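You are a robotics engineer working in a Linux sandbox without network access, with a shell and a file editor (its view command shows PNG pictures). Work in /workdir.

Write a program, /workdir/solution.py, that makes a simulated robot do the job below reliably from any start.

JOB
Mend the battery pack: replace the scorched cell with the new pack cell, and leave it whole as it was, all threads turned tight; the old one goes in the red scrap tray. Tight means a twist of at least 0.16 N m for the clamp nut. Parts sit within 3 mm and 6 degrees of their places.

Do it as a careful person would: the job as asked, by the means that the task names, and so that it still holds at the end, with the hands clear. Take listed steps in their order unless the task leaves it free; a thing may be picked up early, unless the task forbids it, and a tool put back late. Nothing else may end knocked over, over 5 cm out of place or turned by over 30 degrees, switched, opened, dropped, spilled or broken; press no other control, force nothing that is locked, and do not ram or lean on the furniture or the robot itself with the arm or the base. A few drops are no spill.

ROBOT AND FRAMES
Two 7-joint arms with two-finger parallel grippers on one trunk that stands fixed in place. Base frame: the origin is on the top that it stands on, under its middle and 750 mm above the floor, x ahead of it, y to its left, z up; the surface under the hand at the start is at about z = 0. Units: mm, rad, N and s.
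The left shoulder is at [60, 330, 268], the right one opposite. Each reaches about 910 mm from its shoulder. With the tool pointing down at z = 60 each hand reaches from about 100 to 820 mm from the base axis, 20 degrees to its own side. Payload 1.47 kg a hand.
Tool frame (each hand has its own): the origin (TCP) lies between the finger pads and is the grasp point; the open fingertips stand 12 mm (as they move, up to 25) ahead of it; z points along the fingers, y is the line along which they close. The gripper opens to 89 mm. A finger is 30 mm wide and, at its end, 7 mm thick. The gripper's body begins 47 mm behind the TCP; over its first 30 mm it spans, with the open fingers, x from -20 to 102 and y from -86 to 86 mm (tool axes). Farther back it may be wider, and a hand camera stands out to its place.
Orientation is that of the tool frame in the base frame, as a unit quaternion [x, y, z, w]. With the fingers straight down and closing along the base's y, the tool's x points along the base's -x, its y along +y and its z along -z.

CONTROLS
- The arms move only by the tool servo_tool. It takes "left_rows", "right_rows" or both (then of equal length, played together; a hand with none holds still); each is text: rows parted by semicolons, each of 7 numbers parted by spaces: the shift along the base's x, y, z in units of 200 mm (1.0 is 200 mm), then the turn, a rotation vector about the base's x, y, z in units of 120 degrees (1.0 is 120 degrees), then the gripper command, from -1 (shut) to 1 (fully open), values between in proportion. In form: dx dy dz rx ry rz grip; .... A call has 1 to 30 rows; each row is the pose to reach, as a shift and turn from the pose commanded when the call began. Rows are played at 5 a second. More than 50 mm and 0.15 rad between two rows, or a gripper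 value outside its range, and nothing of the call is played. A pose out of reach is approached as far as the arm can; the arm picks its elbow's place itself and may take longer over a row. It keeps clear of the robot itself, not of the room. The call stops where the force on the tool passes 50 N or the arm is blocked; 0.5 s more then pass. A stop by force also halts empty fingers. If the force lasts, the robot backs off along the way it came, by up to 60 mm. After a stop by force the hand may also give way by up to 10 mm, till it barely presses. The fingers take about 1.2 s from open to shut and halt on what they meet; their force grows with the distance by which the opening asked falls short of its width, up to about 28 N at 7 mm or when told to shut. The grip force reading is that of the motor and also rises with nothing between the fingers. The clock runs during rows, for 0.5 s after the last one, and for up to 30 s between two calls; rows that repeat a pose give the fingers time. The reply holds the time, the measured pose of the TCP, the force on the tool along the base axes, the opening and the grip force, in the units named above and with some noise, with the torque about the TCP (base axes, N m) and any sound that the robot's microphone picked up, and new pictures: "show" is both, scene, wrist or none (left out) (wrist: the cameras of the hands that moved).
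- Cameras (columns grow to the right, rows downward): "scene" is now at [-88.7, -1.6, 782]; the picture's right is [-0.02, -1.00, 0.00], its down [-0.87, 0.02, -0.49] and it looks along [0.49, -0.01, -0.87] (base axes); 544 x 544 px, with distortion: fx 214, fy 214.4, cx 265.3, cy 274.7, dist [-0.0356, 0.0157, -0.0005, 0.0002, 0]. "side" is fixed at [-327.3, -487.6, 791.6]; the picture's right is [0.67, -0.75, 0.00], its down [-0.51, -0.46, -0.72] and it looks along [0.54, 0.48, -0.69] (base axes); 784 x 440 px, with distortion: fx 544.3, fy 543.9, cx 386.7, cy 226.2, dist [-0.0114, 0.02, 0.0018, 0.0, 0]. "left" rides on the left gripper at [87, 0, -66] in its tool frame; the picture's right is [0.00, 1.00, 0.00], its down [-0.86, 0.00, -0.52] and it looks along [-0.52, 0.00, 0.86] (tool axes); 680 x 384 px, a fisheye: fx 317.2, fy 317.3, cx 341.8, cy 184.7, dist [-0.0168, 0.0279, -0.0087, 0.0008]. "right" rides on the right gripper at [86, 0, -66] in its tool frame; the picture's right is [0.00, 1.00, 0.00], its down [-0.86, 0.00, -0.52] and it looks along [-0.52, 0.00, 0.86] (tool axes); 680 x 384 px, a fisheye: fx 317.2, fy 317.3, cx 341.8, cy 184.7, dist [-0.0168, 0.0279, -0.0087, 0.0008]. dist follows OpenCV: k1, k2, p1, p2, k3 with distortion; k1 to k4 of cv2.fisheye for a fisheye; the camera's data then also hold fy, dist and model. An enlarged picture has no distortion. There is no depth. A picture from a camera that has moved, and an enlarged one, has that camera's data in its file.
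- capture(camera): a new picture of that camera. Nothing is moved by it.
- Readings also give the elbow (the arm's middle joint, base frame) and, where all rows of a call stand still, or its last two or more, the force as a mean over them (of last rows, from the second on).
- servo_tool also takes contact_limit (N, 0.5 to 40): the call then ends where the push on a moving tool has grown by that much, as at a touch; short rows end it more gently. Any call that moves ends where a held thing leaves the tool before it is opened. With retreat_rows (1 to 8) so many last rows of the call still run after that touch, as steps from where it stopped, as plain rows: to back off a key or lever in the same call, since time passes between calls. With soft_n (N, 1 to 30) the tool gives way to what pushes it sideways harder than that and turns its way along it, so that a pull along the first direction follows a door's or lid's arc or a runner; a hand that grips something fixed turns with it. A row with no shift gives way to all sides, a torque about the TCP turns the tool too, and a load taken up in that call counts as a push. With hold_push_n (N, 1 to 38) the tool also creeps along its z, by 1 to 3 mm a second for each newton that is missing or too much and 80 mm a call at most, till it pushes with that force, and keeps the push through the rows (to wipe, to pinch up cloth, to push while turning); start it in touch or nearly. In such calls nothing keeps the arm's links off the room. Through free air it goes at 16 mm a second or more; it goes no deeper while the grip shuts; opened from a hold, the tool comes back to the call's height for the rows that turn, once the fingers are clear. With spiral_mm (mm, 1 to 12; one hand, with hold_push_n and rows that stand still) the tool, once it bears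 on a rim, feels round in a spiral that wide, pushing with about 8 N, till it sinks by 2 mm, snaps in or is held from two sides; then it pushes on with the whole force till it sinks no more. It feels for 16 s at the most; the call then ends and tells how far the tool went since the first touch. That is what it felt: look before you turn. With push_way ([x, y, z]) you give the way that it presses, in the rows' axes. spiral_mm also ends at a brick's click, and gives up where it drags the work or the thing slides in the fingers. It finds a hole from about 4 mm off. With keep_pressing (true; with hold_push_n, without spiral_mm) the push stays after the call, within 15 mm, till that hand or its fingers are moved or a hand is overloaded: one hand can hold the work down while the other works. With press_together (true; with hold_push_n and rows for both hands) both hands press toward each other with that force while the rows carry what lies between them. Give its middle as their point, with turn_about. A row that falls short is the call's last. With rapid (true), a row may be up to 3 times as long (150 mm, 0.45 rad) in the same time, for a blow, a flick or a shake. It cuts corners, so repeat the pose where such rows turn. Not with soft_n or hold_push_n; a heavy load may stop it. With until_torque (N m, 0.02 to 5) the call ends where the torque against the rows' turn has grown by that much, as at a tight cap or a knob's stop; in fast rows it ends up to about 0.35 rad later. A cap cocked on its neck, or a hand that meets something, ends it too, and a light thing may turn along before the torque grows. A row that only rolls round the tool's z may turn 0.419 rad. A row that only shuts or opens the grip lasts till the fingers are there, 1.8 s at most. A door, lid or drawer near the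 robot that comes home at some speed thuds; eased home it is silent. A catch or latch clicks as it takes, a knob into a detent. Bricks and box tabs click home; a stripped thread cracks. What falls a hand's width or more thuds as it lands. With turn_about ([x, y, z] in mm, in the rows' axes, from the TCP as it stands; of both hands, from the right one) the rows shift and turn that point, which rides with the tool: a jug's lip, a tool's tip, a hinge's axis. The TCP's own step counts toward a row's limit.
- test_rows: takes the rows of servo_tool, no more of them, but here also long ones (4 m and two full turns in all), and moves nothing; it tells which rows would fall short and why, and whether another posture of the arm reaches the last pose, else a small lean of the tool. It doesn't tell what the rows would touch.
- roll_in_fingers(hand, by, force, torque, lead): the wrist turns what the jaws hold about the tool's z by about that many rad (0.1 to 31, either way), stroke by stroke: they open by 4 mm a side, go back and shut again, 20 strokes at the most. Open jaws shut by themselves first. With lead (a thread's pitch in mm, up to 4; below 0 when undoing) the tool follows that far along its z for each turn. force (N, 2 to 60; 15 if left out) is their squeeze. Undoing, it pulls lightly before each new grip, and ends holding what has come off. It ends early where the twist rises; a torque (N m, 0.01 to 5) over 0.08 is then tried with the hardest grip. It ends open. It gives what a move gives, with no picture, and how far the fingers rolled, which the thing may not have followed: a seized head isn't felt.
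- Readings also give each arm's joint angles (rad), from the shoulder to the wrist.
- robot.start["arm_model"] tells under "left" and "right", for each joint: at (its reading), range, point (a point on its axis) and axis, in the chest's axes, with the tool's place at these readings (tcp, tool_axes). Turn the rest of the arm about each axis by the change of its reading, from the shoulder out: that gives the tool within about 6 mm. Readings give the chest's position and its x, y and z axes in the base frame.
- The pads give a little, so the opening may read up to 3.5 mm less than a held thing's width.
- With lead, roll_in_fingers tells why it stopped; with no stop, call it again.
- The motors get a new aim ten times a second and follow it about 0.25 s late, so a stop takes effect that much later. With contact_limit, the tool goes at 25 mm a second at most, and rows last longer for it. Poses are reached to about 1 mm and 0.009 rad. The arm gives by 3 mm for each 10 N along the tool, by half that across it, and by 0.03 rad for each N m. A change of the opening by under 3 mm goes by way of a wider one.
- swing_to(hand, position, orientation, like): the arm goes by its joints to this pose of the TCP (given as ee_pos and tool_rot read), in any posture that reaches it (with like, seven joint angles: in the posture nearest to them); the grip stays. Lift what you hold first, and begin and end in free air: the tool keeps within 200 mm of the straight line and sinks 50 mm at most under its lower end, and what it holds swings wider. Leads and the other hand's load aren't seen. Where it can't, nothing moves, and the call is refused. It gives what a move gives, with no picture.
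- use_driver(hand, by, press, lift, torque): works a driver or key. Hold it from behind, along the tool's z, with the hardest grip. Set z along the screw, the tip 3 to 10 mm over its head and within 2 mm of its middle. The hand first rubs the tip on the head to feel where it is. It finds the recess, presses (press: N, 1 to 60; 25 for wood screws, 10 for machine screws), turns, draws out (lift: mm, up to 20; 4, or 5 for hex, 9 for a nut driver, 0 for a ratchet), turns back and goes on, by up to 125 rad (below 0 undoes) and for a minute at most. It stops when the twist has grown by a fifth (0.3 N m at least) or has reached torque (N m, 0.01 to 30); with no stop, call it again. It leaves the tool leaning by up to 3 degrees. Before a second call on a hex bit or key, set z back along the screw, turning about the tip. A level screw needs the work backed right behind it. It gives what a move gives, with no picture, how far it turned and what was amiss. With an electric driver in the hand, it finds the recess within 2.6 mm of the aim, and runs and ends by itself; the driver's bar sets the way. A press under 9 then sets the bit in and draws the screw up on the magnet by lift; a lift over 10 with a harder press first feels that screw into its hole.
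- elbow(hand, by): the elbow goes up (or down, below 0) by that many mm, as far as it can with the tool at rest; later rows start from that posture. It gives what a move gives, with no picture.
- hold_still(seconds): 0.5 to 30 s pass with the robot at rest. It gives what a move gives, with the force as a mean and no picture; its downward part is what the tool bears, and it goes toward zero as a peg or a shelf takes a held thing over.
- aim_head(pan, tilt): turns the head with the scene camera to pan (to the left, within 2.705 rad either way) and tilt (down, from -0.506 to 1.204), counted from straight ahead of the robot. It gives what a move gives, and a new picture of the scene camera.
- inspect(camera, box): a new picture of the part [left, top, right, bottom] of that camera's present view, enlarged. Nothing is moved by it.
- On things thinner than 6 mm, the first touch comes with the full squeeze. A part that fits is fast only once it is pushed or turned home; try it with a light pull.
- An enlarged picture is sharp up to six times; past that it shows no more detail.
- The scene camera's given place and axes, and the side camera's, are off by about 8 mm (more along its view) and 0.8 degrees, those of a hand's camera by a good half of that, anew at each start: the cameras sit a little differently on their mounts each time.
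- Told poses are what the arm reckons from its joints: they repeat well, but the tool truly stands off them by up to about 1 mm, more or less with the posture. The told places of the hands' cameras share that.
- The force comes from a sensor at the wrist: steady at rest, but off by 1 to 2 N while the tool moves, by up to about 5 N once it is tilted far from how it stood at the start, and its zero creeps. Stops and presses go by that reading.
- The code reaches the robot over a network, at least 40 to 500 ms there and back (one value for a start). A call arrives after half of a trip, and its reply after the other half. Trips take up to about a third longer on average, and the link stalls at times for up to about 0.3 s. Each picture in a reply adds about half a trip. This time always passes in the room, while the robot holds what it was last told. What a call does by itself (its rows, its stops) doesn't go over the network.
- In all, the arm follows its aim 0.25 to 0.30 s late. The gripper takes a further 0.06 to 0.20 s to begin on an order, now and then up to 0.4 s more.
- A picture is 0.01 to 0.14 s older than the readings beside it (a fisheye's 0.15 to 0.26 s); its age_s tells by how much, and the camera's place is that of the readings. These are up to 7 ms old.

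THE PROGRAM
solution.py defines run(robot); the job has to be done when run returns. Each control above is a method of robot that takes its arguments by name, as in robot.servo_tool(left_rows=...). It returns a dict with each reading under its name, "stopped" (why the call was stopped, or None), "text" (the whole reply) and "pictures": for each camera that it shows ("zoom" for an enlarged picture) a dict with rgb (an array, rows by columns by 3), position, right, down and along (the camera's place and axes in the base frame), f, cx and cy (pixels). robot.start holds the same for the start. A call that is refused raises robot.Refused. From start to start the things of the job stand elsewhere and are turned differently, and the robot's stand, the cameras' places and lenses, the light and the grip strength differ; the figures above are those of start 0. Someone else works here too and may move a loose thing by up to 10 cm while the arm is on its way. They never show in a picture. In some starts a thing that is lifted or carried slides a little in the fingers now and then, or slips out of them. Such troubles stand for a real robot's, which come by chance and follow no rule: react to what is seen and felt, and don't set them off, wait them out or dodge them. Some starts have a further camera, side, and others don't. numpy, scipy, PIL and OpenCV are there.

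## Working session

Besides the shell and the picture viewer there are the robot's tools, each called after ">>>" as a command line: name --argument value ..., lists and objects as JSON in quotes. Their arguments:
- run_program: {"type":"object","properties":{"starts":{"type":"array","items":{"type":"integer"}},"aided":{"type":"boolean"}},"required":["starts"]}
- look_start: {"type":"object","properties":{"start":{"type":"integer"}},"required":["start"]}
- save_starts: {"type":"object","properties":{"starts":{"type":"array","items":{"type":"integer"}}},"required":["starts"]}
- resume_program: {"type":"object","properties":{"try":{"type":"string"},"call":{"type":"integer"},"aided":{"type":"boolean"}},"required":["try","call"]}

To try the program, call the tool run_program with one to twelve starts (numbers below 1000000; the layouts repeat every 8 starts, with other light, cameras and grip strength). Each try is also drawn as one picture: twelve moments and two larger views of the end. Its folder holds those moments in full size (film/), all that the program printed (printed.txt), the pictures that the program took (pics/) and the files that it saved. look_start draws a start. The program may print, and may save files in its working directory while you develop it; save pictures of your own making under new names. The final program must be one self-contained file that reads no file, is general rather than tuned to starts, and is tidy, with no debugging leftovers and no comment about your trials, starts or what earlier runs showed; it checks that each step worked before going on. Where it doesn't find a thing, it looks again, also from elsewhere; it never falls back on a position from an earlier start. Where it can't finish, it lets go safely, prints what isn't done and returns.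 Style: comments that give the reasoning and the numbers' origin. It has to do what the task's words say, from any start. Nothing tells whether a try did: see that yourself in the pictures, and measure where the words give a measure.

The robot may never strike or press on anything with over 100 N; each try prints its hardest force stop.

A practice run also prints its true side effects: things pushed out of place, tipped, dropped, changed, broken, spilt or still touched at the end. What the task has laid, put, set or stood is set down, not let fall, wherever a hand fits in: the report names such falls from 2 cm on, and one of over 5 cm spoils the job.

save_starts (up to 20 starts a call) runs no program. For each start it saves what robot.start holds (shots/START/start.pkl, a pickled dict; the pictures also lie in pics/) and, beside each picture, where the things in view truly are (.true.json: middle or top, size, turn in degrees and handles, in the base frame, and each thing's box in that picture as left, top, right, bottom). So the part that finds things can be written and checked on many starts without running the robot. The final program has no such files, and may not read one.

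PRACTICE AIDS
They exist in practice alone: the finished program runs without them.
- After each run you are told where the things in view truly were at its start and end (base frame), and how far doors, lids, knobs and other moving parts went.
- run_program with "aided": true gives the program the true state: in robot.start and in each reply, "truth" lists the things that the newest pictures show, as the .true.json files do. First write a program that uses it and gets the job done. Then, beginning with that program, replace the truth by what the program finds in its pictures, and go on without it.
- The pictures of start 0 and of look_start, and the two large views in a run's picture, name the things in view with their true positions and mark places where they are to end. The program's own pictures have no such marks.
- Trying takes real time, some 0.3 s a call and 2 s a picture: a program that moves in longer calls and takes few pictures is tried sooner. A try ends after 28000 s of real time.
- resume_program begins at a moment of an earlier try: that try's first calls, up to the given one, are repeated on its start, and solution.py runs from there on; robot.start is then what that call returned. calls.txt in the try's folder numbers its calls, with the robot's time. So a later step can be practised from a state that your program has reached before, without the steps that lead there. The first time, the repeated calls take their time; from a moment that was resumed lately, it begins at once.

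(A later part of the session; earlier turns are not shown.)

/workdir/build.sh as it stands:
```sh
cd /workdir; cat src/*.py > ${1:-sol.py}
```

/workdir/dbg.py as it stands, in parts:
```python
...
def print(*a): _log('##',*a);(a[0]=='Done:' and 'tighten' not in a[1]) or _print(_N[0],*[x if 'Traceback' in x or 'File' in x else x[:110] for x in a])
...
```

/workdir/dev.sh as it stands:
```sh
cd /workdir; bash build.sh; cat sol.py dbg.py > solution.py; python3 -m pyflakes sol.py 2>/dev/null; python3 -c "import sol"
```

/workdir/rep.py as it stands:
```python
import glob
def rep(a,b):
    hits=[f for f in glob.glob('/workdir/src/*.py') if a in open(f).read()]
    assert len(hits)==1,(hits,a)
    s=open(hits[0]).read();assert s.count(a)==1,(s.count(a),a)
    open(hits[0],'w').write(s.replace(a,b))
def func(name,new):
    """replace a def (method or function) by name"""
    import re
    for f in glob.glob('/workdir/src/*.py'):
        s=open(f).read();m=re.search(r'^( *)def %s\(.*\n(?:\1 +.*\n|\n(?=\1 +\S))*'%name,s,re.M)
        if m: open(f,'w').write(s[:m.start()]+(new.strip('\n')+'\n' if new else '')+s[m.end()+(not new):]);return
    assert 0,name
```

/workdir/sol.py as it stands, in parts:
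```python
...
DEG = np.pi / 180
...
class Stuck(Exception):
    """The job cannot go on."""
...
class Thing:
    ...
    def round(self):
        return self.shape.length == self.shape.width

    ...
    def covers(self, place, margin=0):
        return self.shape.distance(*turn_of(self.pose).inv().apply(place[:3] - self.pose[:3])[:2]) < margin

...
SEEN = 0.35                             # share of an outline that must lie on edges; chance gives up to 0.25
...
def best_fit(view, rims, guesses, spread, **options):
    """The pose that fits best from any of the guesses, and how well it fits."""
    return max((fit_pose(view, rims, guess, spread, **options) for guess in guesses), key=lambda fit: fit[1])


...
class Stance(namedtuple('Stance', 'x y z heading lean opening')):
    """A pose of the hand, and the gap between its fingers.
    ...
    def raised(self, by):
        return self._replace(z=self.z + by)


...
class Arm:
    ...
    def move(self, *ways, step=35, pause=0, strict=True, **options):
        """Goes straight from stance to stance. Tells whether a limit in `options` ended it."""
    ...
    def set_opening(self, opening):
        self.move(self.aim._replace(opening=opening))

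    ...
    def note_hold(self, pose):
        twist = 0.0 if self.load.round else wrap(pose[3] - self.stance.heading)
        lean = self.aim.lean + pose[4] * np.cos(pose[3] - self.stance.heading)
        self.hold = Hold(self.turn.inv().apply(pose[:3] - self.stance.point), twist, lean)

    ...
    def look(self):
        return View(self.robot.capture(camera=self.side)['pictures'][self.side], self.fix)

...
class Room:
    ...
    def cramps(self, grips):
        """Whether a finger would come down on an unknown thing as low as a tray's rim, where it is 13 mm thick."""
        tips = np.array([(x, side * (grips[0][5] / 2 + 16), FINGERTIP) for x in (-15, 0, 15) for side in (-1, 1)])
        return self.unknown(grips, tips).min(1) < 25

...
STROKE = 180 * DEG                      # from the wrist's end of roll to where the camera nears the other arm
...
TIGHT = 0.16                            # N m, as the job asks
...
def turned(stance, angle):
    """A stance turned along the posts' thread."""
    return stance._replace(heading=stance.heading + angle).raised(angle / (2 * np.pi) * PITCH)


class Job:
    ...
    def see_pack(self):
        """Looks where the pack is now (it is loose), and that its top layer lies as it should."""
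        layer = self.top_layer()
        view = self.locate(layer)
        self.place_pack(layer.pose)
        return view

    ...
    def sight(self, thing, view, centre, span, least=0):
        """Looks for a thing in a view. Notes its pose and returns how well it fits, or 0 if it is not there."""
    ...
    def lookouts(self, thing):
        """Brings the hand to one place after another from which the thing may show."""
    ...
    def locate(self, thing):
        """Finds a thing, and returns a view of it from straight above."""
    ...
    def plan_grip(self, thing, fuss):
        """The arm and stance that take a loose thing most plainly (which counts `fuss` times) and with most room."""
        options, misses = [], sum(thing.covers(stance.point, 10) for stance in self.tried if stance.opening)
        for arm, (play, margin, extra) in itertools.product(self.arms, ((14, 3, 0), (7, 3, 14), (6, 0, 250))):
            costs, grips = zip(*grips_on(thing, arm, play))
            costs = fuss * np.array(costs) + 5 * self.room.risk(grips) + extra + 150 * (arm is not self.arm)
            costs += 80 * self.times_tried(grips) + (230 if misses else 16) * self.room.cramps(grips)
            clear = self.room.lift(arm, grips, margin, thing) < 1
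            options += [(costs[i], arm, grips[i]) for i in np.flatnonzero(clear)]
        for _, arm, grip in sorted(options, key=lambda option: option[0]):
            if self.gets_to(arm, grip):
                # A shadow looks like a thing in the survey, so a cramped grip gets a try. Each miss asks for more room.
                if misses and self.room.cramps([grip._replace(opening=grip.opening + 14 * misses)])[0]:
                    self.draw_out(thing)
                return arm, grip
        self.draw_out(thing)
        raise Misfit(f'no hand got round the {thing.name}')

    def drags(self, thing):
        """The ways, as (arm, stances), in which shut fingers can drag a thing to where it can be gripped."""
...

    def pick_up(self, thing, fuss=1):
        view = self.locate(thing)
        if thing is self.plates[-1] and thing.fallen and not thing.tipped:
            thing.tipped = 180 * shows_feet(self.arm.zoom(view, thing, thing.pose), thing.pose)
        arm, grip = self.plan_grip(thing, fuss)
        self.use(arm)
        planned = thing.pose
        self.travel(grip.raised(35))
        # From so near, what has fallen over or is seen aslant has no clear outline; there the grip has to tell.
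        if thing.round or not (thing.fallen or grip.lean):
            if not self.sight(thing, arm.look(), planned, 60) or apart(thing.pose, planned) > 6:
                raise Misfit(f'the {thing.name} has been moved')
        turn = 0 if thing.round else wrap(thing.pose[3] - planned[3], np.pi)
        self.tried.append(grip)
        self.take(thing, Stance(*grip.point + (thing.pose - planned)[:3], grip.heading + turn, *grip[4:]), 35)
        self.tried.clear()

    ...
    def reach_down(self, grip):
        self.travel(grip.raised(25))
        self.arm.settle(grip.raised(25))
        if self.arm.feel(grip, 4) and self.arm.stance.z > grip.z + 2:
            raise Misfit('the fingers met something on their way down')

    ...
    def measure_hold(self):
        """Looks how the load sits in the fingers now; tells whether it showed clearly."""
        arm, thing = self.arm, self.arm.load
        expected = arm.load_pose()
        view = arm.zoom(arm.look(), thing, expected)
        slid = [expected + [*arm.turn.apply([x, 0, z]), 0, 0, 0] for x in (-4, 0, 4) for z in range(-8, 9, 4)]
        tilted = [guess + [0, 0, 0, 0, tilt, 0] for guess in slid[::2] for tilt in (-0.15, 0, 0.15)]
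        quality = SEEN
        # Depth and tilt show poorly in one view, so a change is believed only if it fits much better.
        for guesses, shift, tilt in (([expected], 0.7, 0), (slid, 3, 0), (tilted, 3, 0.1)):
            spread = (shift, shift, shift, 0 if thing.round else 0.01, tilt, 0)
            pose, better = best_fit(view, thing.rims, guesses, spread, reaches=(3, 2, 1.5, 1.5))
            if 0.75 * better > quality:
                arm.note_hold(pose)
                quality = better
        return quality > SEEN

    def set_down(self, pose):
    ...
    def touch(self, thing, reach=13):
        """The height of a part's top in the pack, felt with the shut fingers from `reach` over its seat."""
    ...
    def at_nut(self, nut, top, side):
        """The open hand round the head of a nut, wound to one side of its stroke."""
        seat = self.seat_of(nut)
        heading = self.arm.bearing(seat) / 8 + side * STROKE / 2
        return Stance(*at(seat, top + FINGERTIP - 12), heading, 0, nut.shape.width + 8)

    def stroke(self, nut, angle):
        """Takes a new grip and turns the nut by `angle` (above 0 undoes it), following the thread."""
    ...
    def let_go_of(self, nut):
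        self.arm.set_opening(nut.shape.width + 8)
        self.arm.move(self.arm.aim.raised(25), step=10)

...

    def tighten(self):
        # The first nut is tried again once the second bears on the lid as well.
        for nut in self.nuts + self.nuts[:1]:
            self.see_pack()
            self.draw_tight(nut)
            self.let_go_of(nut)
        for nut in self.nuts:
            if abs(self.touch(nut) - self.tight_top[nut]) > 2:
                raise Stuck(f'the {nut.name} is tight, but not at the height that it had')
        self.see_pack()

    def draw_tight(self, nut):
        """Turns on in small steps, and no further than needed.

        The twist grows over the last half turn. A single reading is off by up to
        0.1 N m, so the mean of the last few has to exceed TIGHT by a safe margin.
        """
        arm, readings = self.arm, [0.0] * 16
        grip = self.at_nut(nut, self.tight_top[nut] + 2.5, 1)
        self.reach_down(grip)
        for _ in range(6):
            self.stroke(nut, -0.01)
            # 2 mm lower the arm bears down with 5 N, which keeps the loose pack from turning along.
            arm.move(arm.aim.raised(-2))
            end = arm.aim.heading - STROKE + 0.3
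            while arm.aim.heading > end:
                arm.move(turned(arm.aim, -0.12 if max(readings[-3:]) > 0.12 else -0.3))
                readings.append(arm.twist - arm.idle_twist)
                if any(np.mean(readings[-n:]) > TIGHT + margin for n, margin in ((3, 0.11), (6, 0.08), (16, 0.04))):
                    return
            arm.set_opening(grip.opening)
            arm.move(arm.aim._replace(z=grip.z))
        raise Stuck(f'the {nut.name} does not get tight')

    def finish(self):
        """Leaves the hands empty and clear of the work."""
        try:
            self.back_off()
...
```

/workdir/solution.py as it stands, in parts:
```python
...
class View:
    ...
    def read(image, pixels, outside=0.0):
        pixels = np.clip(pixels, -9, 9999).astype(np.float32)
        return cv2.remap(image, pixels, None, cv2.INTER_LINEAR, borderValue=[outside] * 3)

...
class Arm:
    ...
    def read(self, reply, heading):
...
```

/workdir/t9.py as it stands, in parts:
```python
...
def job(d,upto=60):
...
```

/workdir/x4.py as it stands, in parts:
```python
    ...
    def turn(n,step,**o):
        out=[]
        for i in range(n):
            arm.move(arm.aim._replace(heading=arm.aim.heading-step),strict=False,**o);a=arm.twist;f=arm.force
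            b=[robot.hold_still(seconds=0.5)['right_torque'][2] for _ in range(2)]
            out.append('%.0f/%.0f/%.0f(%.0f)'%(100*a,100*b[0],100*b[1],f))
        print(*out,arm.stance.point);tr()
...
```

```bash
cd /workdir && grep -H "SIGHT \(bus bar\|lid\) \[" runs/07[146]*/log.txt | awk -F'] ' '{n=split($2,a," ");m=0;for(i=1;i<=n;i++)if(a[i]>m)m=a[i]; if(m<0.6)print}' | cut -c1-140;  grep -H "HOLD bus bar" runs/07[146]*/log.txt | grep "0.36" | cut -c1-150
cat > p77.py <<'E'
from rep import *
rep('''        quality = SEEN
        # Depth and tilt''','''        # The fingers hide half of a cell; of anything else, more has to show.
        seen, least = False, SEEN if thing in self.cells else 1.33 * SEEN
        # Depth and tilt''')
rep('''            pose, better = best_fit(view, thing.rims, guesses, spread, reaches=(3, 2, 1.5, 1.5))
            if 0.75 * better > quality:
                arm.note_hold(pose)
                quality = better
        return quality > SEEN
''','''            pose, quality = best_fit(view, thing.rims, guesses, spread, reaches=(3, 2, 1.5, 1.5))
            if quality > least:
                arm.note_hold(pose)
                seen, least = True, 1.33 * quality
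        return seen
''')
func('tighten','''    def tighten(self):
        # The first nut is tried again once the second bears on the lid as well.
        for nut in self.nuts + self.nuts[:1]:
            self.see_pack()
            self.draw_tight(nut)
            self.let_go_of(nut)
        self.see_pack()
        for nut in self.nuts:
            if abs(self.touch(nut) - self.tight_top[nut]) > 2:
                raise Stuck(f'the {nut.name} is tight, but not at the height that it had')
''')
func('draw_tight','''    def draw_tight(self, nut):
        """Turns on in small steps, and no further than needed.

        The twist grows over the last half turn. A single reading is off by up to
        0.1 N m, so the last few together have to exceed TIGHT by a safe margin.
        """
        arm, twists = self.arm, [0.0] * 16
        grip = self.at_nut(nut, self.tight_top[nut] + 2.5, 1)
        self.reach_down(grip)
        for _ in range(16):
            self.stroke(nut, -0.01)
            # 2 mm lower the arm bears down with 5 N, which keeps the loose pack from turning along.
            # The push fades as the fingers creep down the nut; under 2 N they take a new grip.
            arm.move(arm.aim.raised(-2))
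            end, pushes = arm.aim.heading - STROKE + 0.3, []
            while arm.aim.heading > end and (len(pushes) < 4 or max(pushes[-2:]) > 2):
                arm.move(turned(arm.aim, -0.12 if max(twists[-3:]) > 0.12 else -0.3))
                twists.append(arm.twist - arm.idle_twist)
                pushes.append(arm.force - arm.idle_force)
                means = [np.mean(twists[-n:]) - margin for n, margin in ((3, 0.11), (6, 0.08), (16, 0.04))]
                if max(*means, np.median(twists[-5:]) - 0.065) > TIGHT:
                    return
            arm.set_opening(grip.opening)
            arm.move(arm.aim._replace(z=grip.z))
        raise Stuck(f'the {nut.name} does not get tight')
''')
rep('''    def pick_up(self, thing, fuss=1):
        view = self.locate(thing)
''','''    def pick_up(self, thing, fuss=1):
        # Where a grip has missed, another part may have been moved into the fingers' way.
        for other in self.plates + self.nuts if self.tried else []:
            if other is not thing and not other.in_pack and thing.covers(other.pose, 120 + other.shape.length / 2):
                self.locate(other)
        view = self.locate(thing)
''')
rep('''        for arm, (play, margin, extra) in itertools.product(self.arms, ((14, 3, 0), (7, 3, 14), (6, 0, 250))):
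''','''        # The fingers open wide where they can, but less so on every other try.
        plays = (14, 3, 20 * (misses % 2)), (7, 3, 14), (6, 0, 250)
        for arm, (play, margin, extra) in itertools.product(self.arms, plays):
''')
rep('''                if misses and self.room.cramps([grip._replace(opening=grip.opening + 14 * misses)])[0]:
''','''                if misses > 3 or (misses and self.room.cramps([grip._replace(opening=grip.opening + 14 * misses)])[0]):
''')
E
python3 p77.py && bash build.sh && awk 'length>120' sol.py; cat t9.py
cat > t45.py <<'E'
from t9 import *
r,j=job('runs/076_start136',308)
j.arm=j.arms[1]
P={'bus bar':(303,-367,6,90),'pressure pad':(338,-385,8,88),'protection board':(432,-547,8,90),'lid':(505,-535,10,90),'left nut':(241,-499,15,0),'right nut':(301,-475,15,0)}
for t in j.plates+j.nuts:
    t.in_pack=False;p=P[t.name];t.pose=np.array([*p[:3],p[3]*DEG,0,0.])
a=j.arm;a.aim=a.stance=Stance(303,-367,96,np.pi/2,0,38)
for x in (338,335,332,328):
  j.plates[1].pose[0]=x;j.tried=[Stance(303,-403,26,np.pi/2,0,32)]
  j.draw_out=lambda t:print('  drag',[ (arm.side,np.round(s[0],1),np.round(s[-1],1)) for arm,s in itertools.islice(j.drags(t),1)])
  try:
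    arm,g=j.plan_grip(j.plates[0],1);print(x,arm.side,np.round(g,2))
  except Misfit as e: print(x,e)
print([o.name for o in j.plates+j.nuts if j.plates[0].covers(o.pose,120+o.shape.length/2)])
E
python3 t45.py
```

```text
runs/074_start126/log.txt:348 t616 SIGHT bus bar [ 338.7 -312.8 28. 266.1 1.6] 0.32 0.54 0.27 0.27 0.26 
runs/074_start126/log.txt:361 t628 SIGHT bus bar [ 335.9 -294.5 6. 266.6 -0. ] 0.52 0.59 0.25 0.19 0.19 
runs/074_start128/log.txt:384 t737 SIGHT lid [ 493.6 -514.8 10. 293. -0. ] 0.23 0.42 0.00 0.01 0.01 
runs/074_start134/log.txt:338 t652 SIGHT bus bar [ 290. -294.8 16.9 269.5 -0. ] 0.39 0.11 0.43 0.43 0.43 0.43 
runs/074_start134/log.txt:343 t655 SIGHT bus bar [ 290. -294.8 16.5 269.5 -0. ] 0.41 0.11 0.07 0.40 0.07 0.43 0.07 
runs/074_start134/log.txt:369 t696 SIGHT bus bar [ 294.4 -293.4 17.1 -89.9 0. ] 0.09 0.40 0.43 0.43 0.43 0.43 
runs/076_start143/log.txt:301 t608 SIGHT bus bar [ 342.1 -398.2 6. 90.8 0. ] 0.57 0.57 0.00 0.00 0.00 
runs/076_start144/log.txt:294 t644 SIGHT bus bar [ 261.7 -307.1 6. 104.6 0. ] 0.48 0.48 0.00 0.00 0.00 
runs/076_start145/log.txt:443 t771 SIGHT lid [ 430.7 -572.6 10. 265.3 -0. ] 0.05 0.48 0.00 0.00 0.00 
runs/071_start109/log.txt:219 t491 HOLD bus bar [ 0.2 -0.2 18.8] [0.2 0. ] 0.82 0.89 0.36 0.53 0.72 
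runs/074_start126/log.txt:404 t666 HOLD bus bar [57.3 -0.7 12.8] [ 0.5 -9.3] 0.22 0.36 0.34 0.31 0.27 
from off import *
import pickle,re
class R: start=pickle.load(open('shots/0/start.pkl','rb'))
def vec(s): return np.array(s.split(']')[0].split(),float)
def job(d,upto=60):
    r=Run(d);log='\n'.join(r.log);j=Job(R);j.room.drawing=np.array([float(x) for x in re.findall(r'LEAFLET \[(.*)\]',log)[-1].split()])-[70.5,100]
    for side,l in zip(('left','right'),[l for l in r.log if l.endswith('survey/look capture')]): j.room.surveys[side]=r.view(int(l.split()[0]))
    p=vec([l for l in r.log if 'MOUNT' in l][-1].split('[')[1]);j.place_pack([*p[:3],p[3]*DEG,0,0])
    for l in r.log:
        if ' SIGHT ' in l and '[' in l and int(l.split()[0])<=upto:
            t=[t for t in j.room.things if t.name==l.split('SIGHT ')[1].split(' [')[0]][0];p=vec(l.split('[')[1]);t.pose=np.array([*p[:3],p[3]*DEG,p[4]*DEG,0]);t.in_pack=t.in_pack and p[2]==t.seat
    for a in j.arms: a.aim=a.rest;a.reaches=lambda s:True
    return r,j
if __name__=='__main__':
  for s in range(48,56):
    r,j=job(f'runs/029_start{s}');a=j.arm=j.arms[1];out=[];t0=time.time()
    for t in j.nuts+j.plates[::-1]:
        a.load=t;t.in_pack=False;a.hold=Hold(np.array([0,0,26.-t.height]),0,0);t.pose=j.room.parking_place(a,[p for p in j.plates if p.in_pack]);out.append('%s %d,%d,%d'%(t.name[-3:],*t.pose[:2],t.pose[3]/DEG))
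    a.load=None;a=j.arms[0];a.load=j.new_cell
    for lean in (0,55):
        a.hold=Hold(np.array([0,0,10.]),0,lean*DEG)
        try: p=j.room.parking_place(a,[]);out.append('cell %d,%d,%d'%(*p[:2],p[3]/DEG))
        except Stuck: out.append('none')
    print(s,' | '.join(out),'%.0fs'%(time.time()-t0))
  r,j=job('runs/029_start52',335);b=j.plates[2];j.arm=a=j.arms[1];b.pose=np.array([338,-389,8,-1.08,0,0])
  for w,z in ((340,341),(344,345),(348,349)):
    a.zoom=lambda *k:r.view(z);print(j.sight(b,r.view(w),b.pose,110),b.pose[:3],b.pose[3:]/DEG)
  g=j.plan_grip(b)[1];print(g.point,np.array(g[3:5])/DEG,g[5])
338 right [ 303.   -367.     26.3     1.57    0.     24.  ]
335 right [ 303.   -312.98   29.33    1.57    0.26   24.  ]
  drag [('right', array([ 303. , -431.2,   31. ,    1.6,    0. ,    0. ]), array([ 273. , -431.2,   31. ,    1.6,    0. ,    0. ]))]
332 no hand got round the bus bar
  drag [('right', array([ 303. , -367. ,   34. ,    1.6,    0.3,    0. ]), array([ 273. , -367. ,   34. ,    1.6,    0.3,    0. ]))]
328 no hand got round the bus bar
['bus bar', 'pressure pad', 'protection board', 'left nut', 'right nut']
```

```bash
cd /workdir && cat > p78.py <<'E'
from rep import *
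rep('''    def pick_up(self, thing, fuss=1):
        # Where a grip has missed, another part may have been moved into the fingers' way.
        for other in self.plates + self.nuts if self.tried else []:
            if other is not thing and not other.in_pack and thing.covers(other.pose, 120 + other.shape.length / 2):
                self.locate(other)
        view = self.locate(thing)
''','''    def look_round(self, thing):
        """Sights the loose parts near a thing: one that was moved by 10 cm may now lie in the fingers' way."""
        for other in self.plates + self.nuts:
            if other is not thing and not other.in_pack and thing.covers(other.pose, 120 + other.shape.length / 2):
                for centre, span in itertools.islice(self.lookouts(other), 2):
                    if self.sight(other, self.arm.look(), centre, span):
                        break

    def pick_up(self, thing, fuss=1):
        if self.tried:
            self.look_round(thing)
        view = self.locate(thing)
''')
rep('''                if misses > 3 or (misses and self.room.cramps([grip._replace(opening=grip.opening + 14 * misses)])[0]):
''','''                cramped = misses > 3 or self.room.cramps([grip._replace(opening=grip.opening + 14 * misses)])[0]
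                if cramped and misses and self.tried[-1].opening:
''')
E
python3 p78.py && bash build.sh && awk 'length>120' sol.py; python3 t45.py; sed -n '/def plan_grip/,/def drags/p' sol.py; sed -n 600,604p runs/076_start139/calls.txt | cut -c1-300
```

```text
338 right [ 303.   -367.     26.3     1.57    0.     24.  ]
335 right [ 303.   -312.98   29.33    1.57    0.26   24.  ]
  drag [('right', array([ 303. , -431.2,   31. ,    1.6,    0. ,    0. ]), array([ 273. , -431.2,   31. ,    1.6,    0. ,    0. ]))]
332 no hand got round the bus bar
  drag [('right', array([ 303. , -367. ,   34. ,    1.6,    0.3,    0. ]), array([ 273. , -367. ,   34. ,    1.6,    0.3,    0. ]))]
328 no hand got round the bus bar
['bus bar', 'pressure pad', 'protection board', 'left nut', 'right nut']
    def plan_grip(self, thing, fuss):
        """The arm and stance that take a loose thing most plainly (which counts `fuss` times) and with most room."""
        options, misses = [], sum(thing.covers(stance.point, 10) for stance in self.tried if stance.opening)
        # The fingers open wide where they can, but less so on every other try.
        plays = (14, 3, 20 * (misses % 2)), (7, 3, 14), (6, 0, 250)
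        for arm, (play, margin, extra) in itertools.product(self.arms, plays):
            costs, grips = zip(*grips_on(thing, arm, play))
            costs = fuss * np.array(costs) + 5 * self.room.risk(grips) + extra + 150 * (arm is not self.arm)
            costs += 80 * self.times_tried(grips) + (230 if misses else 16) * self.room.cramps(grips)
            clear = self.room.lift(arm, grips, margin, thing) < 1
            options += [(costs[i], arm, grips[i]) for i in np.flatnonzero(clear)]
        for _, arm, grip in sorted(options, key=lambda option: option[0]):
            if self.gets_to(arm, grip):
                # A shadow looks like a thing in the survey, so a cramped grip gets a try. Each miss asks for more room.
                cramped = misses > 3 or self.room.cramps([grip._replace(opening=grip.opening + 14 * misses)])[0]
                if cramped and misses and self.tried[-1].opening:
                    self.draw_out(thing)
                return arm, grip
        self.draw_out(thing)
        raise Misfit(f'no hand got round the {thing.name}')

    def drags(self, thing):
600 1116.5 s servo_tool
601 1117.8 s servo_tool
602 1119.0 s servo_tool
603 1120.2 s servo_tool
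604 1121.7 s servo_tool
```

View /workdir/runs/076_start145/film.png

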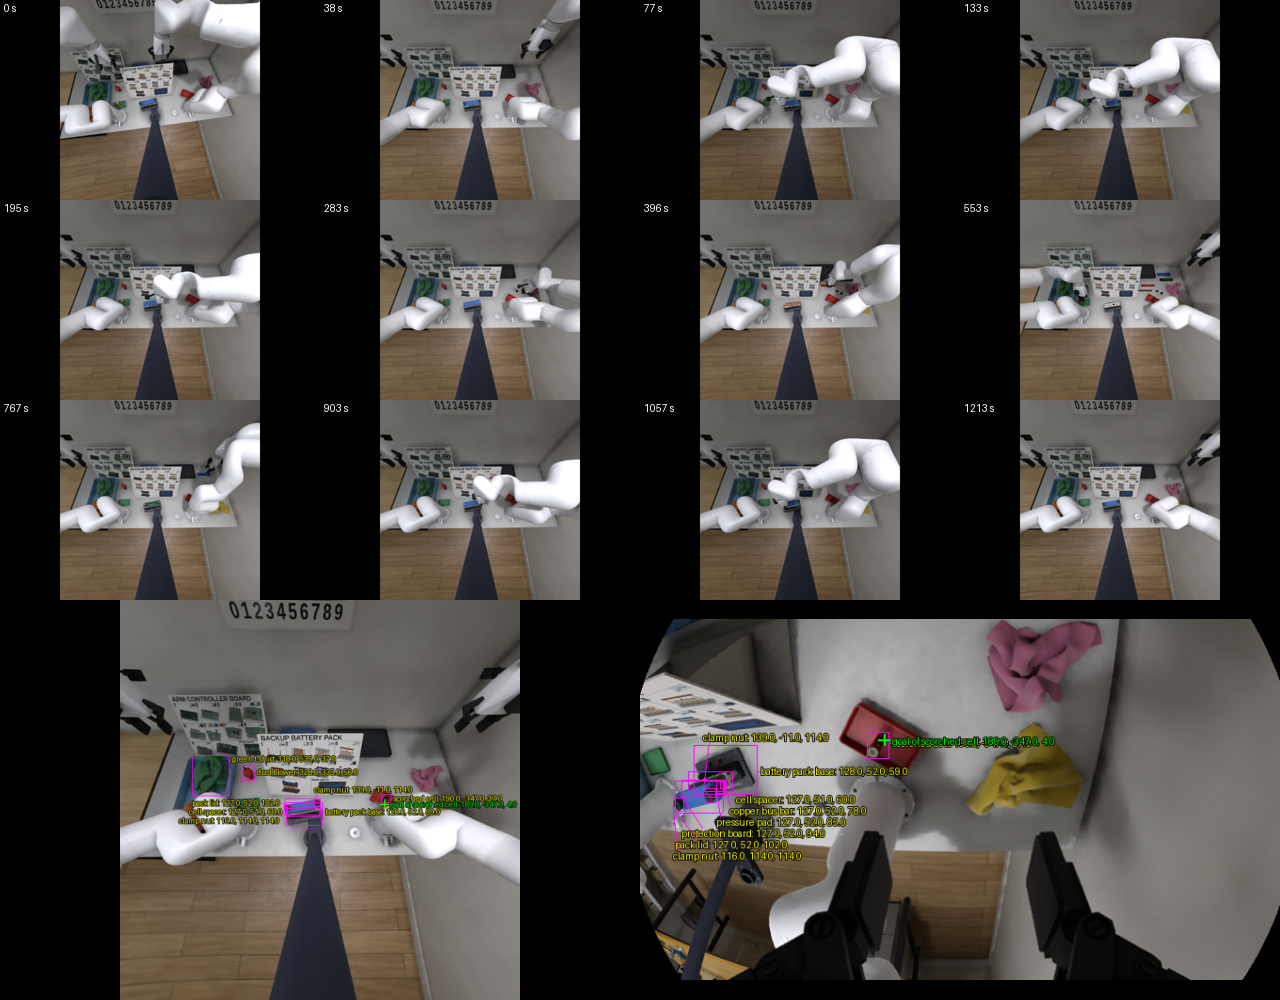

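```bash
cd /workdir && bash dev.sh && python3 -c "import ast;ast.parse(open('solution.py').read())" && cp -r src src_bak77
```

```text
(no output)
```

>>> run_program --starts '[146,147,148,149,150,151,152,153]'

```text
start 146: the program ran to its end; ended at 1190 s after 619 calls; force stops 0; side effects: none; picture: runs/077_start146/film.png
truly, at the start (base frame, mm): battery pack base middle [139.0, 31.0, 59.0], turned -95.0 degrees; pack cell middle [142.0, 70.0, 42.0], turned -95.0 degrees; pack cell middle [140.0, 44.0, 42.0], turned -95.0 degrees; pack cell middle [200.0, 304.0, 37.0], turned -57.0 degrees; pack cell middle [135.0, -8.0, 42.0], turned -95.0 degrees; cell spacer middle [139.0, 31.0, 60.0], turned -95.0 degrees; copper bus bar middle [139.0, 31.0, 78.0], turned -95.0 degrees; pressure pad middle [139.0, 31.0, 85.0], turned -95.0 degrees; protection board middle [139.0, 31.0, 94.0], turned -95.0 degrees; pack lid middle [139.0, 31.0, 102.0], turned -95.0 degrees; clamp nut middle [145.0, 95.0, 114.0], turned -95.0 degrees; clamp nut middle [133.0, -33.0, 114.0], turned -95.0 degrees; scorched cell middle [137.0, 18.0, 42.0], turned -95.0 degrees; red scrap tray top [210.0, -330.0, 4.0], turned -106.0 degrees; leaflet middle [318.0, 15.0, 133.0], turned -90.0 degrees; dust blower middle [328.0, 335.0, 56.0], turned -85.0 degrees
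truly, at the end (base frame, mm): battery pack base middle [139.0, 31.0, 59.0], turned -95.0 degrees; pack cell middle [142.0, 70.0, 42.0], turned -95.0 degrees; pack cell middle [140.0, 44.0, 42.0], turned -95.0 degrees; pack cell middle [138.0, 19.0, 42.0], turned -136.0 degrees; pack cell middle [136.0, -7.0, 42.0], turned -95.0 degrees; cell spacer middle [139.0, 31.0, 60.0], turned -95.0 degrees; copper bus bar middle [139.0, 31.0, 78.0], turned -95.0 degrees; pressure pad middle [139.0, 31.0, 85.0], turned -95.0 degrees; protection board middle [139.0, 31.0, 94.0], turned -95.0 degrees; pack lid middle [139.0, 31.0, 102.0], turned -95.0 degrees; clamp nut middle [145.0, 95.0, 114.0], turned -4.0 degrees; clamp nut middle [134.0, -33.0, 114.0], turned 88.0 degrees; scorched cell middle [210.0, -329.0, 37.0], turned -180.0 degrees; red scrap tray top [210.0, -330.0, 4.0], turned -106.0 degrees; green t-shirt middle [318.0, 535.0, 37.0], its own corners (two of the hem, then the upper outer ends) [[291.0, 504.0, 6.0], [302.0, 562.0, 5.0], [287.0, 623.0, 5.0], [356.0, 489.0, 5.0]], the middle of its top edge [331.0, 594.0, 41.0], 20% lying open; dust blower middle [328.0, 335.0, 56.0], turned -85.0 degrees
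616 Done: tightening the nuts

start 147: the program ran to its end; ended at 1313 s after 623 calls; force stops 0; side effects: none; picture: runs/077_start147/film.png
truly, at the start (base frame, mm): battery pack base middle [108.0, -10.0, 59.0], turned -89.0 degrees; pack cell middle [107.0, 29.0, 42.0], turned -89.0 degrees; pack cell middle [108.0, 3.0, 42.0], turned -89.0 degrees; pack cell middle [201.0, 337.0, 37.0], turned -112.0 degrees; pack cell middle [109.0, -49.0, 42.0], turned -89.0 degrees; cell spacer middle [108.0, -10.0, 60.0], turned -89.0 degrees; copper bus bar middle [108.0, -10.0, 78.0], turned -89.0 degrees; pressure pad middle [108.0, -10.0, 85.0], turned -89.0 degrees; protection board middle [108.0, -10.0, 94.0], turned -89.0 degrees; pack lid middle [108.0, -10.0, 102.0], turned -89.0 degrees; clamp nut middle [106.0, 54.0, 114.0], turned -89.0 degrees; clamp nut middle [110.0, -74.0, 114.0], turned -89.0 degrees; scorched cell middle [108.0, -23.0, 42.0], turned -89.0 degrees; red scrap tray top [204.0, -347.0, 4.0], turned -64.0 degrees; folded t-shirt middle [540.0, 98.0, 31.0], turned 1.0 degrees; leaflet middle [301.0, -9.0, 133.0], turned -89.0 degrees
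truly, at the end (base frame, mm): battery pack base middle [111.0, -16.0, 59.0], turned -91.0 degrees; pack cell middle [111.0, 23.0, 42.0], turned -91.0 degrees; pack cell middle [111.0, -3.0, 42.0], turned -91.0 degrees; pack cell middle [111.0, -29.0, 42.0], turned -170.0 degrees; pack cell middle [110.0, -55.0, 42.0], turned -91.0 degrees; cell spacer middle [111.0, -17.0, 60.0], turned -91.0 degrees; copper bus bar middle [111.0, -16.0, 78.0], turned -91.0 degrees; pressure pad middle [111.0, -17.0, 85.0], turned -91.0 degrees; protection board middle [110.0, -16.0, 94.0], turned -91.0 degrees; pack lid middle [110.0, -17.0, 102.0], turned -91.0 degrees; clamp nut middle [112.0, 48.0, 114.0], turned -43.0 degrees; clamp nut middle [110.0, -80.0, 114.0], turned 86.0 degrees; scorched cell middle [205.0, -348.0, 37.0], turned 173.0 degrees; red scrap tray top [204.0, -347.0, 4.0], turned -64.0 degrees; green t-shirt middle [318.0, 535.0, 37.0], its own corners (two of the hem, then the upper outer ends) [[291.0, 504.0, 6.0], [302.0, 562.0, 5.0], [287.0, 624.0, 5.0], [356.0, 489.0, 5.0]], the middle of its top edge [331.0, 594.0, 41.0], 20% lying open; dust blower middle [328.0, 335.0, 56.0], turned -85.0 degrees
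621 Done: tightening the nuts

start 148: the program ran to its end; ended at 1379 s after 624 calls; force stops 0; side effects: none; picture: runs/077_start148/film.png
truly, at the start (base frame, mm): battery pack base middle [136.0, 47.0, 59.0], turned -99.0 degrees; pack cell middle [142.0, 86.0, 42.0], turned -99.0 degrees; pack cell middle [138.0, 60.0, 42.0], turned -99.0 degrees; pack cell middle [219.0, 300.0, 37.0], turned -82.0 degrees; pack cell middle [130.0, 9.0, 42.0], turned -99.0 degrees; cell spacer middle [136.0, 47.0, 60.0], turned -99.0 degrees; copper bus bar middle [136.0, 47.0, 78.0], turned -99.0 degrees; pressure pad middle [136.0, 47.0, 85.0], turned -99.0 degrees; protection board middle [136.0, 47.0, 94.0], turned -99.0 degrees; pack lid middle [136.0, 47.0, 102.0], turned -99.0 degrees; clamp nut middle [146.0, 110.0, 114.0], turned -99.0 degrees; clamp nut middle [126.0, -16.0, 114.0], turned -99.0 degrees; scorched cell middle [134.0, 34.0, 42.0], turned -99.0 degrees; red scrap tray top [183.0, -311.0, 4.0], turned -97.0 degrees; dust blower middle [328.0, 335.0, 56.0], turned -85.0 degrees; leaflet middle [318.0, 15.0, 133.0], turned -90.0 degrees
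truly, at the end (base frame, mm): battery pack base middle [135.0, 41.0, 59.0], turned -99.0 degrees; pack cell middle [140.0, 80.0, 42.0], turned -98.0 degrees; pack cell middle [137.0, 54.0, 42.0], turned -98.0 degrees; pack cell middle [133.0, 28.0, 42.0], turned -19.0 degrees; pack cell middle [129.0, 3.0, 42.0], turned -99.0 degrees; cell spacer middle [134.0, 41.0, 60.0], turned -98.0 degrees; copper bus bar middle [135.0, 42.0, 78.0], turned -99.0 degrees; pressure pad middle [135.0, 41.0, 85.0], turned -99.0 degrees; protection board middle [134.0, 41.0, 94.0], turned -99.0 degrees; pack lid middle [134.0, 41.0, 102.0], turned -99.0 degrees; clamp nut middle [144.0, 105.0, 114.0], turned -15.0 degrees; clamp nut middle [125.0, -22.0, 114.0], turned 103.0 degrees; scorched cell middle [184.0, -311.0, 37.0], turned -171.0 degrees; red scrap tray top [183.0, -311.0, 4.0], turned -97.0 degrees; green t-shirt middle [318.0, 535.0, 37.0], its own corners (two of the hem, then the upper outer ends) [[291.0, 504.0, 6.0], [302.0, 562.0, 5.0], [287.0, 624.0, 5.0], [356.0, 489.0, 5.0]], the middle of its top edge [331.0, 594.0, 41.0], 20% lying open; dust blower middle [328.0, 335.0, 56.0], turned -85.0 degrees
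621 Done: tightening the nuts

start 149: the program ran to its end; ended at 1196 s after 658 calls; force stops 0; side effects: none; picture: runs/077_start149/film.png
truly, at the start (base frame, mm): battery pack base middle [143.0, 35.0, 59.0], turned -93.0 degrees; pack cell middle [145.0, 74.0, 42.0], turned -93.0 degrees; pack cell middle [144.0, 48.0, 42.0], turned -93.0 degrees; pack cell middle [225.0, 306.0, 37.0], turned -77.0 degrees; pack cell middle [141.0, -4.0, 42.0], turned -93.0 degrees; cell spacer middle [143.0, 35.0, 60.0], turned -93.0 degrees; pressure pad middle [143.0, 35.0, 85.0], turned -93.0 degrees; protection board middle [143.0, 35.0, 94.0], turned -93.0 degrees; pack lid middle [143.0, 35.0, 102.0], turned -93.0 degrees; clamp nut middle [146.0, 99.0, 114.0], turned -93.0 degrees; clamp nut middle [140.0, -29.0, 114.0], turned -93.0 degrees; scorched cell middle [143.0, 22.0, 42.0], turned -93.0 degrees; red scrap tray top [225.0, -331.0, 4.0], turned -59.0 degrees; leaflet middle [318.0, 15.0, 133.0], turned -90.0 degrees; folded t-shirt middle [540.0, 98.0, 31.0], turned 1.0 degrees; cloth tray middle [543.0, -255.0, 11.0], turned -90.0 degrees
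truly, at the end (base frame, mm): battery pack base middle [142.0, 37.0, 59.0], turned -95.0 degrees; pack cell middle [146.0, 76.0, 42.0], turned -94.0 degrees; pack cell middle [144.0, 50.0, 42.0], turned -94.0 degrees; pack cell middle [141.0, 24.0, 42.0], turned -18.0 degrees; pack cell middle [139.0, -2.0, 42.0], turned -95.0 degrees; cell spacer middle [143.0, 37.0, 60.0], turned -95.0 degrees; pressure pad middle [142.0, 37.0, 85.0], turned -95.0 degrees; protection board middle [142.0, 37.0, 94.0], turned -95.0 degrees; pack lid middle [142.0, 37.0, 102.0], turned -95.0 degrees; clamp nut middle [148.0, 101.0, 114.0], turned -42.0 degrees; clamp nut middle [137.0, -27.0, 114.0], turned 53.0 degrees; scorched cell middle [224.0, -330.0, 37.0], turned -179.0 degrees; red scrap tray top [225.0, -331.0, 4.0], turned -59.0 degrees; green t-shirt middle [318.0, 535.0, 37.0], its own corners (two of the hem, then the upper outer ends) [[291.0, 504.0, 6.0], [302.0, 562.0, 5.0], [287.0, 624.0, 5.0], [356.0, 489.0, 5.0]], the middle of its top edge [331.0, 594.0, 41.0], 20% lying open; dust blower middle [328.0, 335.0, 56.0], turned -85.0 degrees; washing basket middle [198.0, 540.0, 30.0], turned -90.0 degrees
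403 Trying again: the right nut does not slip over its post
655 Done: tightening the nuts

start 150: the program ran to its end; ended at 1425 s after 664 calls; force stops 0; side effects: none; picture: runs/077_start150/film.png
truly, at the start (base frame, mm): battery pack base middle [131.0, 42.0, 59.0], turned -96.0 degrees; pack cell middle [135.0, 80.0, 42.0], turned -96.0 degrees; pack cell middle [132.0, 55.0, 42.0], turned -96.0 degrees; pack cell middle [224.0, 338.0, 37.0], turned -88.0 degrees; pack cell middle [127.0, 3.0, 42.0], turned -96.0 degrees; cell spacer middle [131.0, 42.0, 60.0], turned -96.0 degrees; copper bus bar middle [131.0, 42.0, 78.0], turned -96.0 degrees; pressure pad middle [131.0, 42.0, 85.0], turned -96.0 degrees; protection board middle [131.0, 42.0, 94.0], turned -96.0 degrees; pack lid middle [131.0, 42.0, 102.0], turned -96.0 degrees; clamp nut middle [137.0, 105.0, 114.0], turned -96.0 degrees; clamp nut middle [124.0, -22.0, 114.0], turned -96.0 degrees; scorched cell middle [129.0, 29.0, 42.0], turned -96.0 degrees; red scrap tray top [200.0, -299.0, 4.0], turned -116.0 degrees; leaflet middle [318.0, 15.0, 133.0], turned -90.0 degrees; dust blower middle [328.0, 335.0, 56.0], turned -85.0 degrees
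truly, at the end (base frame, mm): battery pack base middle [131.0, 42.0, 59.0], turned -95.0 degrees; pack cell middle [134.0, 81.0, 42.0], turned -95.0 degrees; pack cell middle [132.0, 55.0, 42.0], turned -95.0 degrees; pack cell middle [129.0, 28.0, 42.0], turned -48.0 degrees; pack cell middle [127.0, 3.0, 42.0], turned -95.0 degrees; cell spacer middle [131.0, 41.0, 60.0], turned -95.0 degrees; pressure pad middle [131.0, 42.0, 85.0], turned -95.0 degrees; protection board middle [131.0, 42.0, 94.0], turned -95.0 degrees; pack lid middle [131.0, 42.0, 102.0], turned -95.0 degrees; clamp nut middle [137.0, 106.0, 114.0], turned -18.0 degrees; clamp nut middle [125.0, -22.0, 114.0], turned 66.0 degrees; scorched cell middle [199.0, -300.0, 37.0], turned -168.0 degrees; red scrap tray top [200.0, -299.0, 4.0], turned -116.0 degrees; green t-shirt middle [318.0, 535.0, 37.0], its own corners (two of the hem, then the upper outer ends) [[291.0, 504.0, 6.0], [302.0, 562.0, 5.0], [287.0, 624.0, 5.0], [356.0, 489.0, 5.0]], the middle of its top edge [331.0, 594.0, 41.0], 20% lying open; dust blower middle [328.0, 335.0, 56.0], turned -85.0 degrees; washing basket middle [198.0, 540.0, 30.0], turned -90.0 degrees
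341 Trying again: the protection board has been moved
661 Done: tightening the nuts

start 151: the program ran to its end; ended at 1353 s after 628 calls; force stops 0; side effects: none; picture: runs/077_start151/film.png
truly, at the start (base frame, mm): battery pack base middle [125.0, 14.0, 59.0], turned -82.0 degrees; pack cell middle [120.0, 53.0, 42.0], turned -82.0 degrees; pack cell middle [123.0, 27.0, 42.0], turned -82.0 degrees; pack cell middle [170.0, 324.0, 37.0], turned -109.0 degrees; pack cell middle [130.0, -25.0, 42.0], turned -82.0 degrees; cell spacer middle [125.0, 14.0, 60.0], turned -82.0 degrees; copper bus bar middle [125.0, 14.0, 78.0], turned -82.0 degrees; pressure pad middle [125.0, 14.0, 85.0], turned -82.0 degrees; protection board middle [125.0, 14.0, 94.0], turned -82.0 degrees; pack lid middle [125.0, 14.0, 102.0], turned -82.0 degrees; clamp nut middle [117.0, 77.0, 114.0], turned -82.0 degrees; clamp nut middle [133.0, -50.0, 114.0], turned -82.0 degrees; scorched cell middle [127.0, 1.0, 42.0], turned -82.0 degrees; red scrap tray top [223.0, -371.0, 4.0], turned -105.0 degrees; leaflet middle [318.0, 15.0, 133.0], turned -90.0 degrees; dust blower middle [328.0, 335.0, 56.0], turned -85.0 degrees
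truly, at the end (base frame, mm): battery pack base middle [126.0, 15.0, 59.0], turned -83.0 degrees; pack cell middle [121.0, 54.0, 42.0], turned -83.0 degrees; pack cell middle [124.0, 28.0, 42.0], turned -83.0 degrees; pack cell middle [127.0, 3.0, 42.0], turned 180.0 degrees; pack cell middle [130.0, -23.0, 42.0], turned -83.0 degrees; cell spacer middle [126.0, 15.0, 60.0], turned -83.0 degrees; copper bus bar middle [125.0, 16.0, 78.0], turned -83.0 degrees; pressure pad middle [126.0, 16.0, 85.0], turned -83.0 degrees; protection board middle [125.0, 16.0, 94.0], turned -83.0 degrees; pack lid middle [125.0, 16.0, 102.0], turned -83.0 degrees; clamp nut middle [118.0, 79.0, 114.0], turned -6.0 degrees; clamp nut middle [134.0, -48.0, 114.0], turned -3.0 degrees; scorched cell middle [222.0, -371.0, 37.0], turned 166.0 degrees; red scrap tray top [223.0, -371.0, 4.0], turned -105.0 degrees; green t-shirt middle [318.0, 535.0, 37.0], its own corners (two of the hem, then the upper outer ends) [[291.0, 504.0, 6.0], [302.0, 562.0, 5.0], [287.0, 624.0, 5.0], [356.0, 489.0, 5.0]], the middle of its top edge [331.0, 594.0, 41.0], 20% lying open; dust blower middle [328.0, 335.0, 56.0], turned -85.0 degrees
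625 Done: tightening the nuts

start 152: the program ran to its end; ended at 767 s after 408 calls; force stops 0; side effects: none; picture: runs/077_start152/film.png
truly, at the start (base frame, mm): battery pack base middle [125.0, 43.0, 59.0], turned -83.0 degrees; pack cell middle [121.0, 81.0, 42.0], turned -83.0 degrees; pack cell middle [124.0, 56.0, 42.0], turned -83.0 degrees; pack cell middle [221.0, 313.0, 37.0], turned -66.0 degrees; pack cell middle [130.0, 4.0, 42.0], turned -83.0 degrees; cell spacer middle [125.0, 43.0, 60.0], turned -83.0 degrees; copper bus bar middle [125.0, 43.0, 78.0], turned -83.0 degrees; pressure pad middle [125.0, 43.0, 85.0], turned -83.0 degrees; protection board middle [125.0, 43.0, 94.0], turned -83.0 degrees; pack lid middle [125.0, 43.0, 102.0], turned -83.0 degrees; clamp nut middle [118.0, 106.0, 114.0], turned -83.0 degrees; clamp nut middle [133.0, -21.0, 114.0], turned -83.0 degrees; scorched cell middle [127.0, 30.0, 42.0], turned -83.0 degrees; red scrap tray top [200.0, -357.0, 4.0], turned -75.0 degrees; dust blower middle [328.0, 335.0, 56.0], turned -85.0 degrees; leaflet middle [319.0, 2.0, 133.0], turned -90.0 degrees
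truly, at the end (base frame, mm): battery pack base middle [125.0, 41.0, 59.0], turned -83.0 degrees; pack cell middle [121.0, 80.0, 43.0], turned -83.0 degrees; pack cell middle [124.0, 54.0, 43.0], turned -83.0 degrees; pack cell middle [221.0, 313.0, 37.0], turned -66.0 degrees; pack cell middle [130.0, 3.0, 43.0], turned -83.0 degrees; cell spacer middle [125.0, 42.0, 60.0], turned -83.0 degrees; copper bus bar middle [299.0, -365.0, 3.0], turned -90.0 degrees; pressure pad middle [361.0, -330.0, 4.0], turned 90.0 degrees; protection board middle [431.0, -546.0, 6.0], turned 90.0 degrees; pack lid middle [504.0, -534.0, 5.0], turned 90.0 degrees; clamp nut middle [227.0, -511.0, 8.0], turned 91.0 degrees; clamp nut middle [287.0, -474.0, 8.0], turned 89.0 degrees; scorched cell middle [126.0, 29.0, 56.0], turned -83.0 degrees; red scrap tray top [200.0, -357.0, 4.0], turned -75.0 degrees; green t-shirt middle [318.0, 535.0, 37.0], its own corners (two of the hem, then the upper outer ends) [[291.0, 504.0, 6.0], [302.0, 562.0, 5.0], [287.0, 623.0, 5.0], [356.0, 489.0, 5.0]], the middle of its top edge [331.0, 594.0, 41.0], 20% lying open; dust blower middle [328.0, 335.0, 56.0], turned -85.0 degrees
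229 Trying again: the scorched cell slipped out of the fingers
404 Giving up: the scorched cell is nowhere to be seen
404 Not done: putting the scorched cell in the red tray; fitting the new cell; fitting the bus bar; fitting the pressure pad

start 153: the program ran to its end; ended at 1208 s after 687 calls; force stops 0; side effects: none; picture: runs/077_start153/film.png
truly, at the start (base frame, mm): battery pack base middle [131.0, 45.0, 59.0], turned -83.0 degrees; pack cell middle [126.0, 83.0, 42.0], turned -83.0 degrees; pack cell middle [129.0, 58.0, 42.0], turned -83.0 degrees; pack cell middle [170.0, 326.0, 37.0], turned -86.0 degrees; pack cell middle [136.0, 6.0, 42.0], turned -83.0 degrees; cell spacer middle [131.0, 45.0, 60.0], turned -83.0 degrees; copper bus bar middle [131.0, 45.0, 78.0], turned -83.0 degrees; pressure pad middle [131.0, 45.0, 85.0], turned -83.0 degrees; protection board middle [131.0, 45.0, 94.0], turned -83.0 degrees; pack lid middle [131.0, 45.0, 102.0], turned -83.0 degrees; clamp nut middle [123.0, 108.0, 114.0], turned -83.0 degrees; clamp nut middle [139.0, -19.0, 114.0], turned -83.0 degrees; scorched cell middle [132.0, 32.0, 42.0], turned -83.0 degrees; red scrap tray top [189.0, -347.0, 4.0], turned -124.0 degrees; dust blower middle [328.0, 335.0, 56.0], turned -85.0 degrees; leaflet middle [318.0, 15.0, 133.0], turned -90.0 degrees
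truly, at the end (base frame, mm): battery pack base middle [129.0, 44.0, 59.0], turned -83.0 degrees; pack cell middle [124.0, 83.0, 42.0], turned -83.0 degrees; pack cell middle [127.0, 57.0, 42.0], turned -82.0 degrees; pack cell middle [131.0, 31.0, 42.0], turned -165.0 degrees; pack cell middle [134.0, 6.0, 42.0], turned -83.0 degrees; cell spacer middle [130.0, 44.0, 60.0], turned -83.0 degrees; copper bus bar middle [129.0, 44.0, 78.0], turned -83.0 degrees; pressure pad middle [129.0, 44.0, 85.0], turned -83.0 degrees; protection board middle [129.0, 44.0, 94.0], turned -83.0 degrees; pack lid middle [129.0, 44.0, 102.0], turned -83.0 degrees; clamp nut middle [121.0, 108.0, 114.0], turned 9.0 degrees; clamp nut middle [137.0, -19.0, 114.0], turned 100.0 degrees; scorched cell middle [188.0, -347.0, 37.0], turned 173.0 degrees; red scrap tray top [189.0, -347.0, 4.0], turned -124.0 degrees; green t-shirt middle [318.0, 535.0, 37.0], its own corners (two of the hem, then the upper outer ends) [[291.0, 504.0, 6.0], [302.0, 562.0, 5.0], [287.0, 623.0, 5.0], [356.0, 489.0, 5.0]], the middle of its top edge [331.0, 594.0, 41.0], 20% lying open; dust blower middle [328.0, 335.0, 56.0], turned -85.0 degrees
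314 Trying again: the bus bar has been moved
684 Done: tightening the nuts
```

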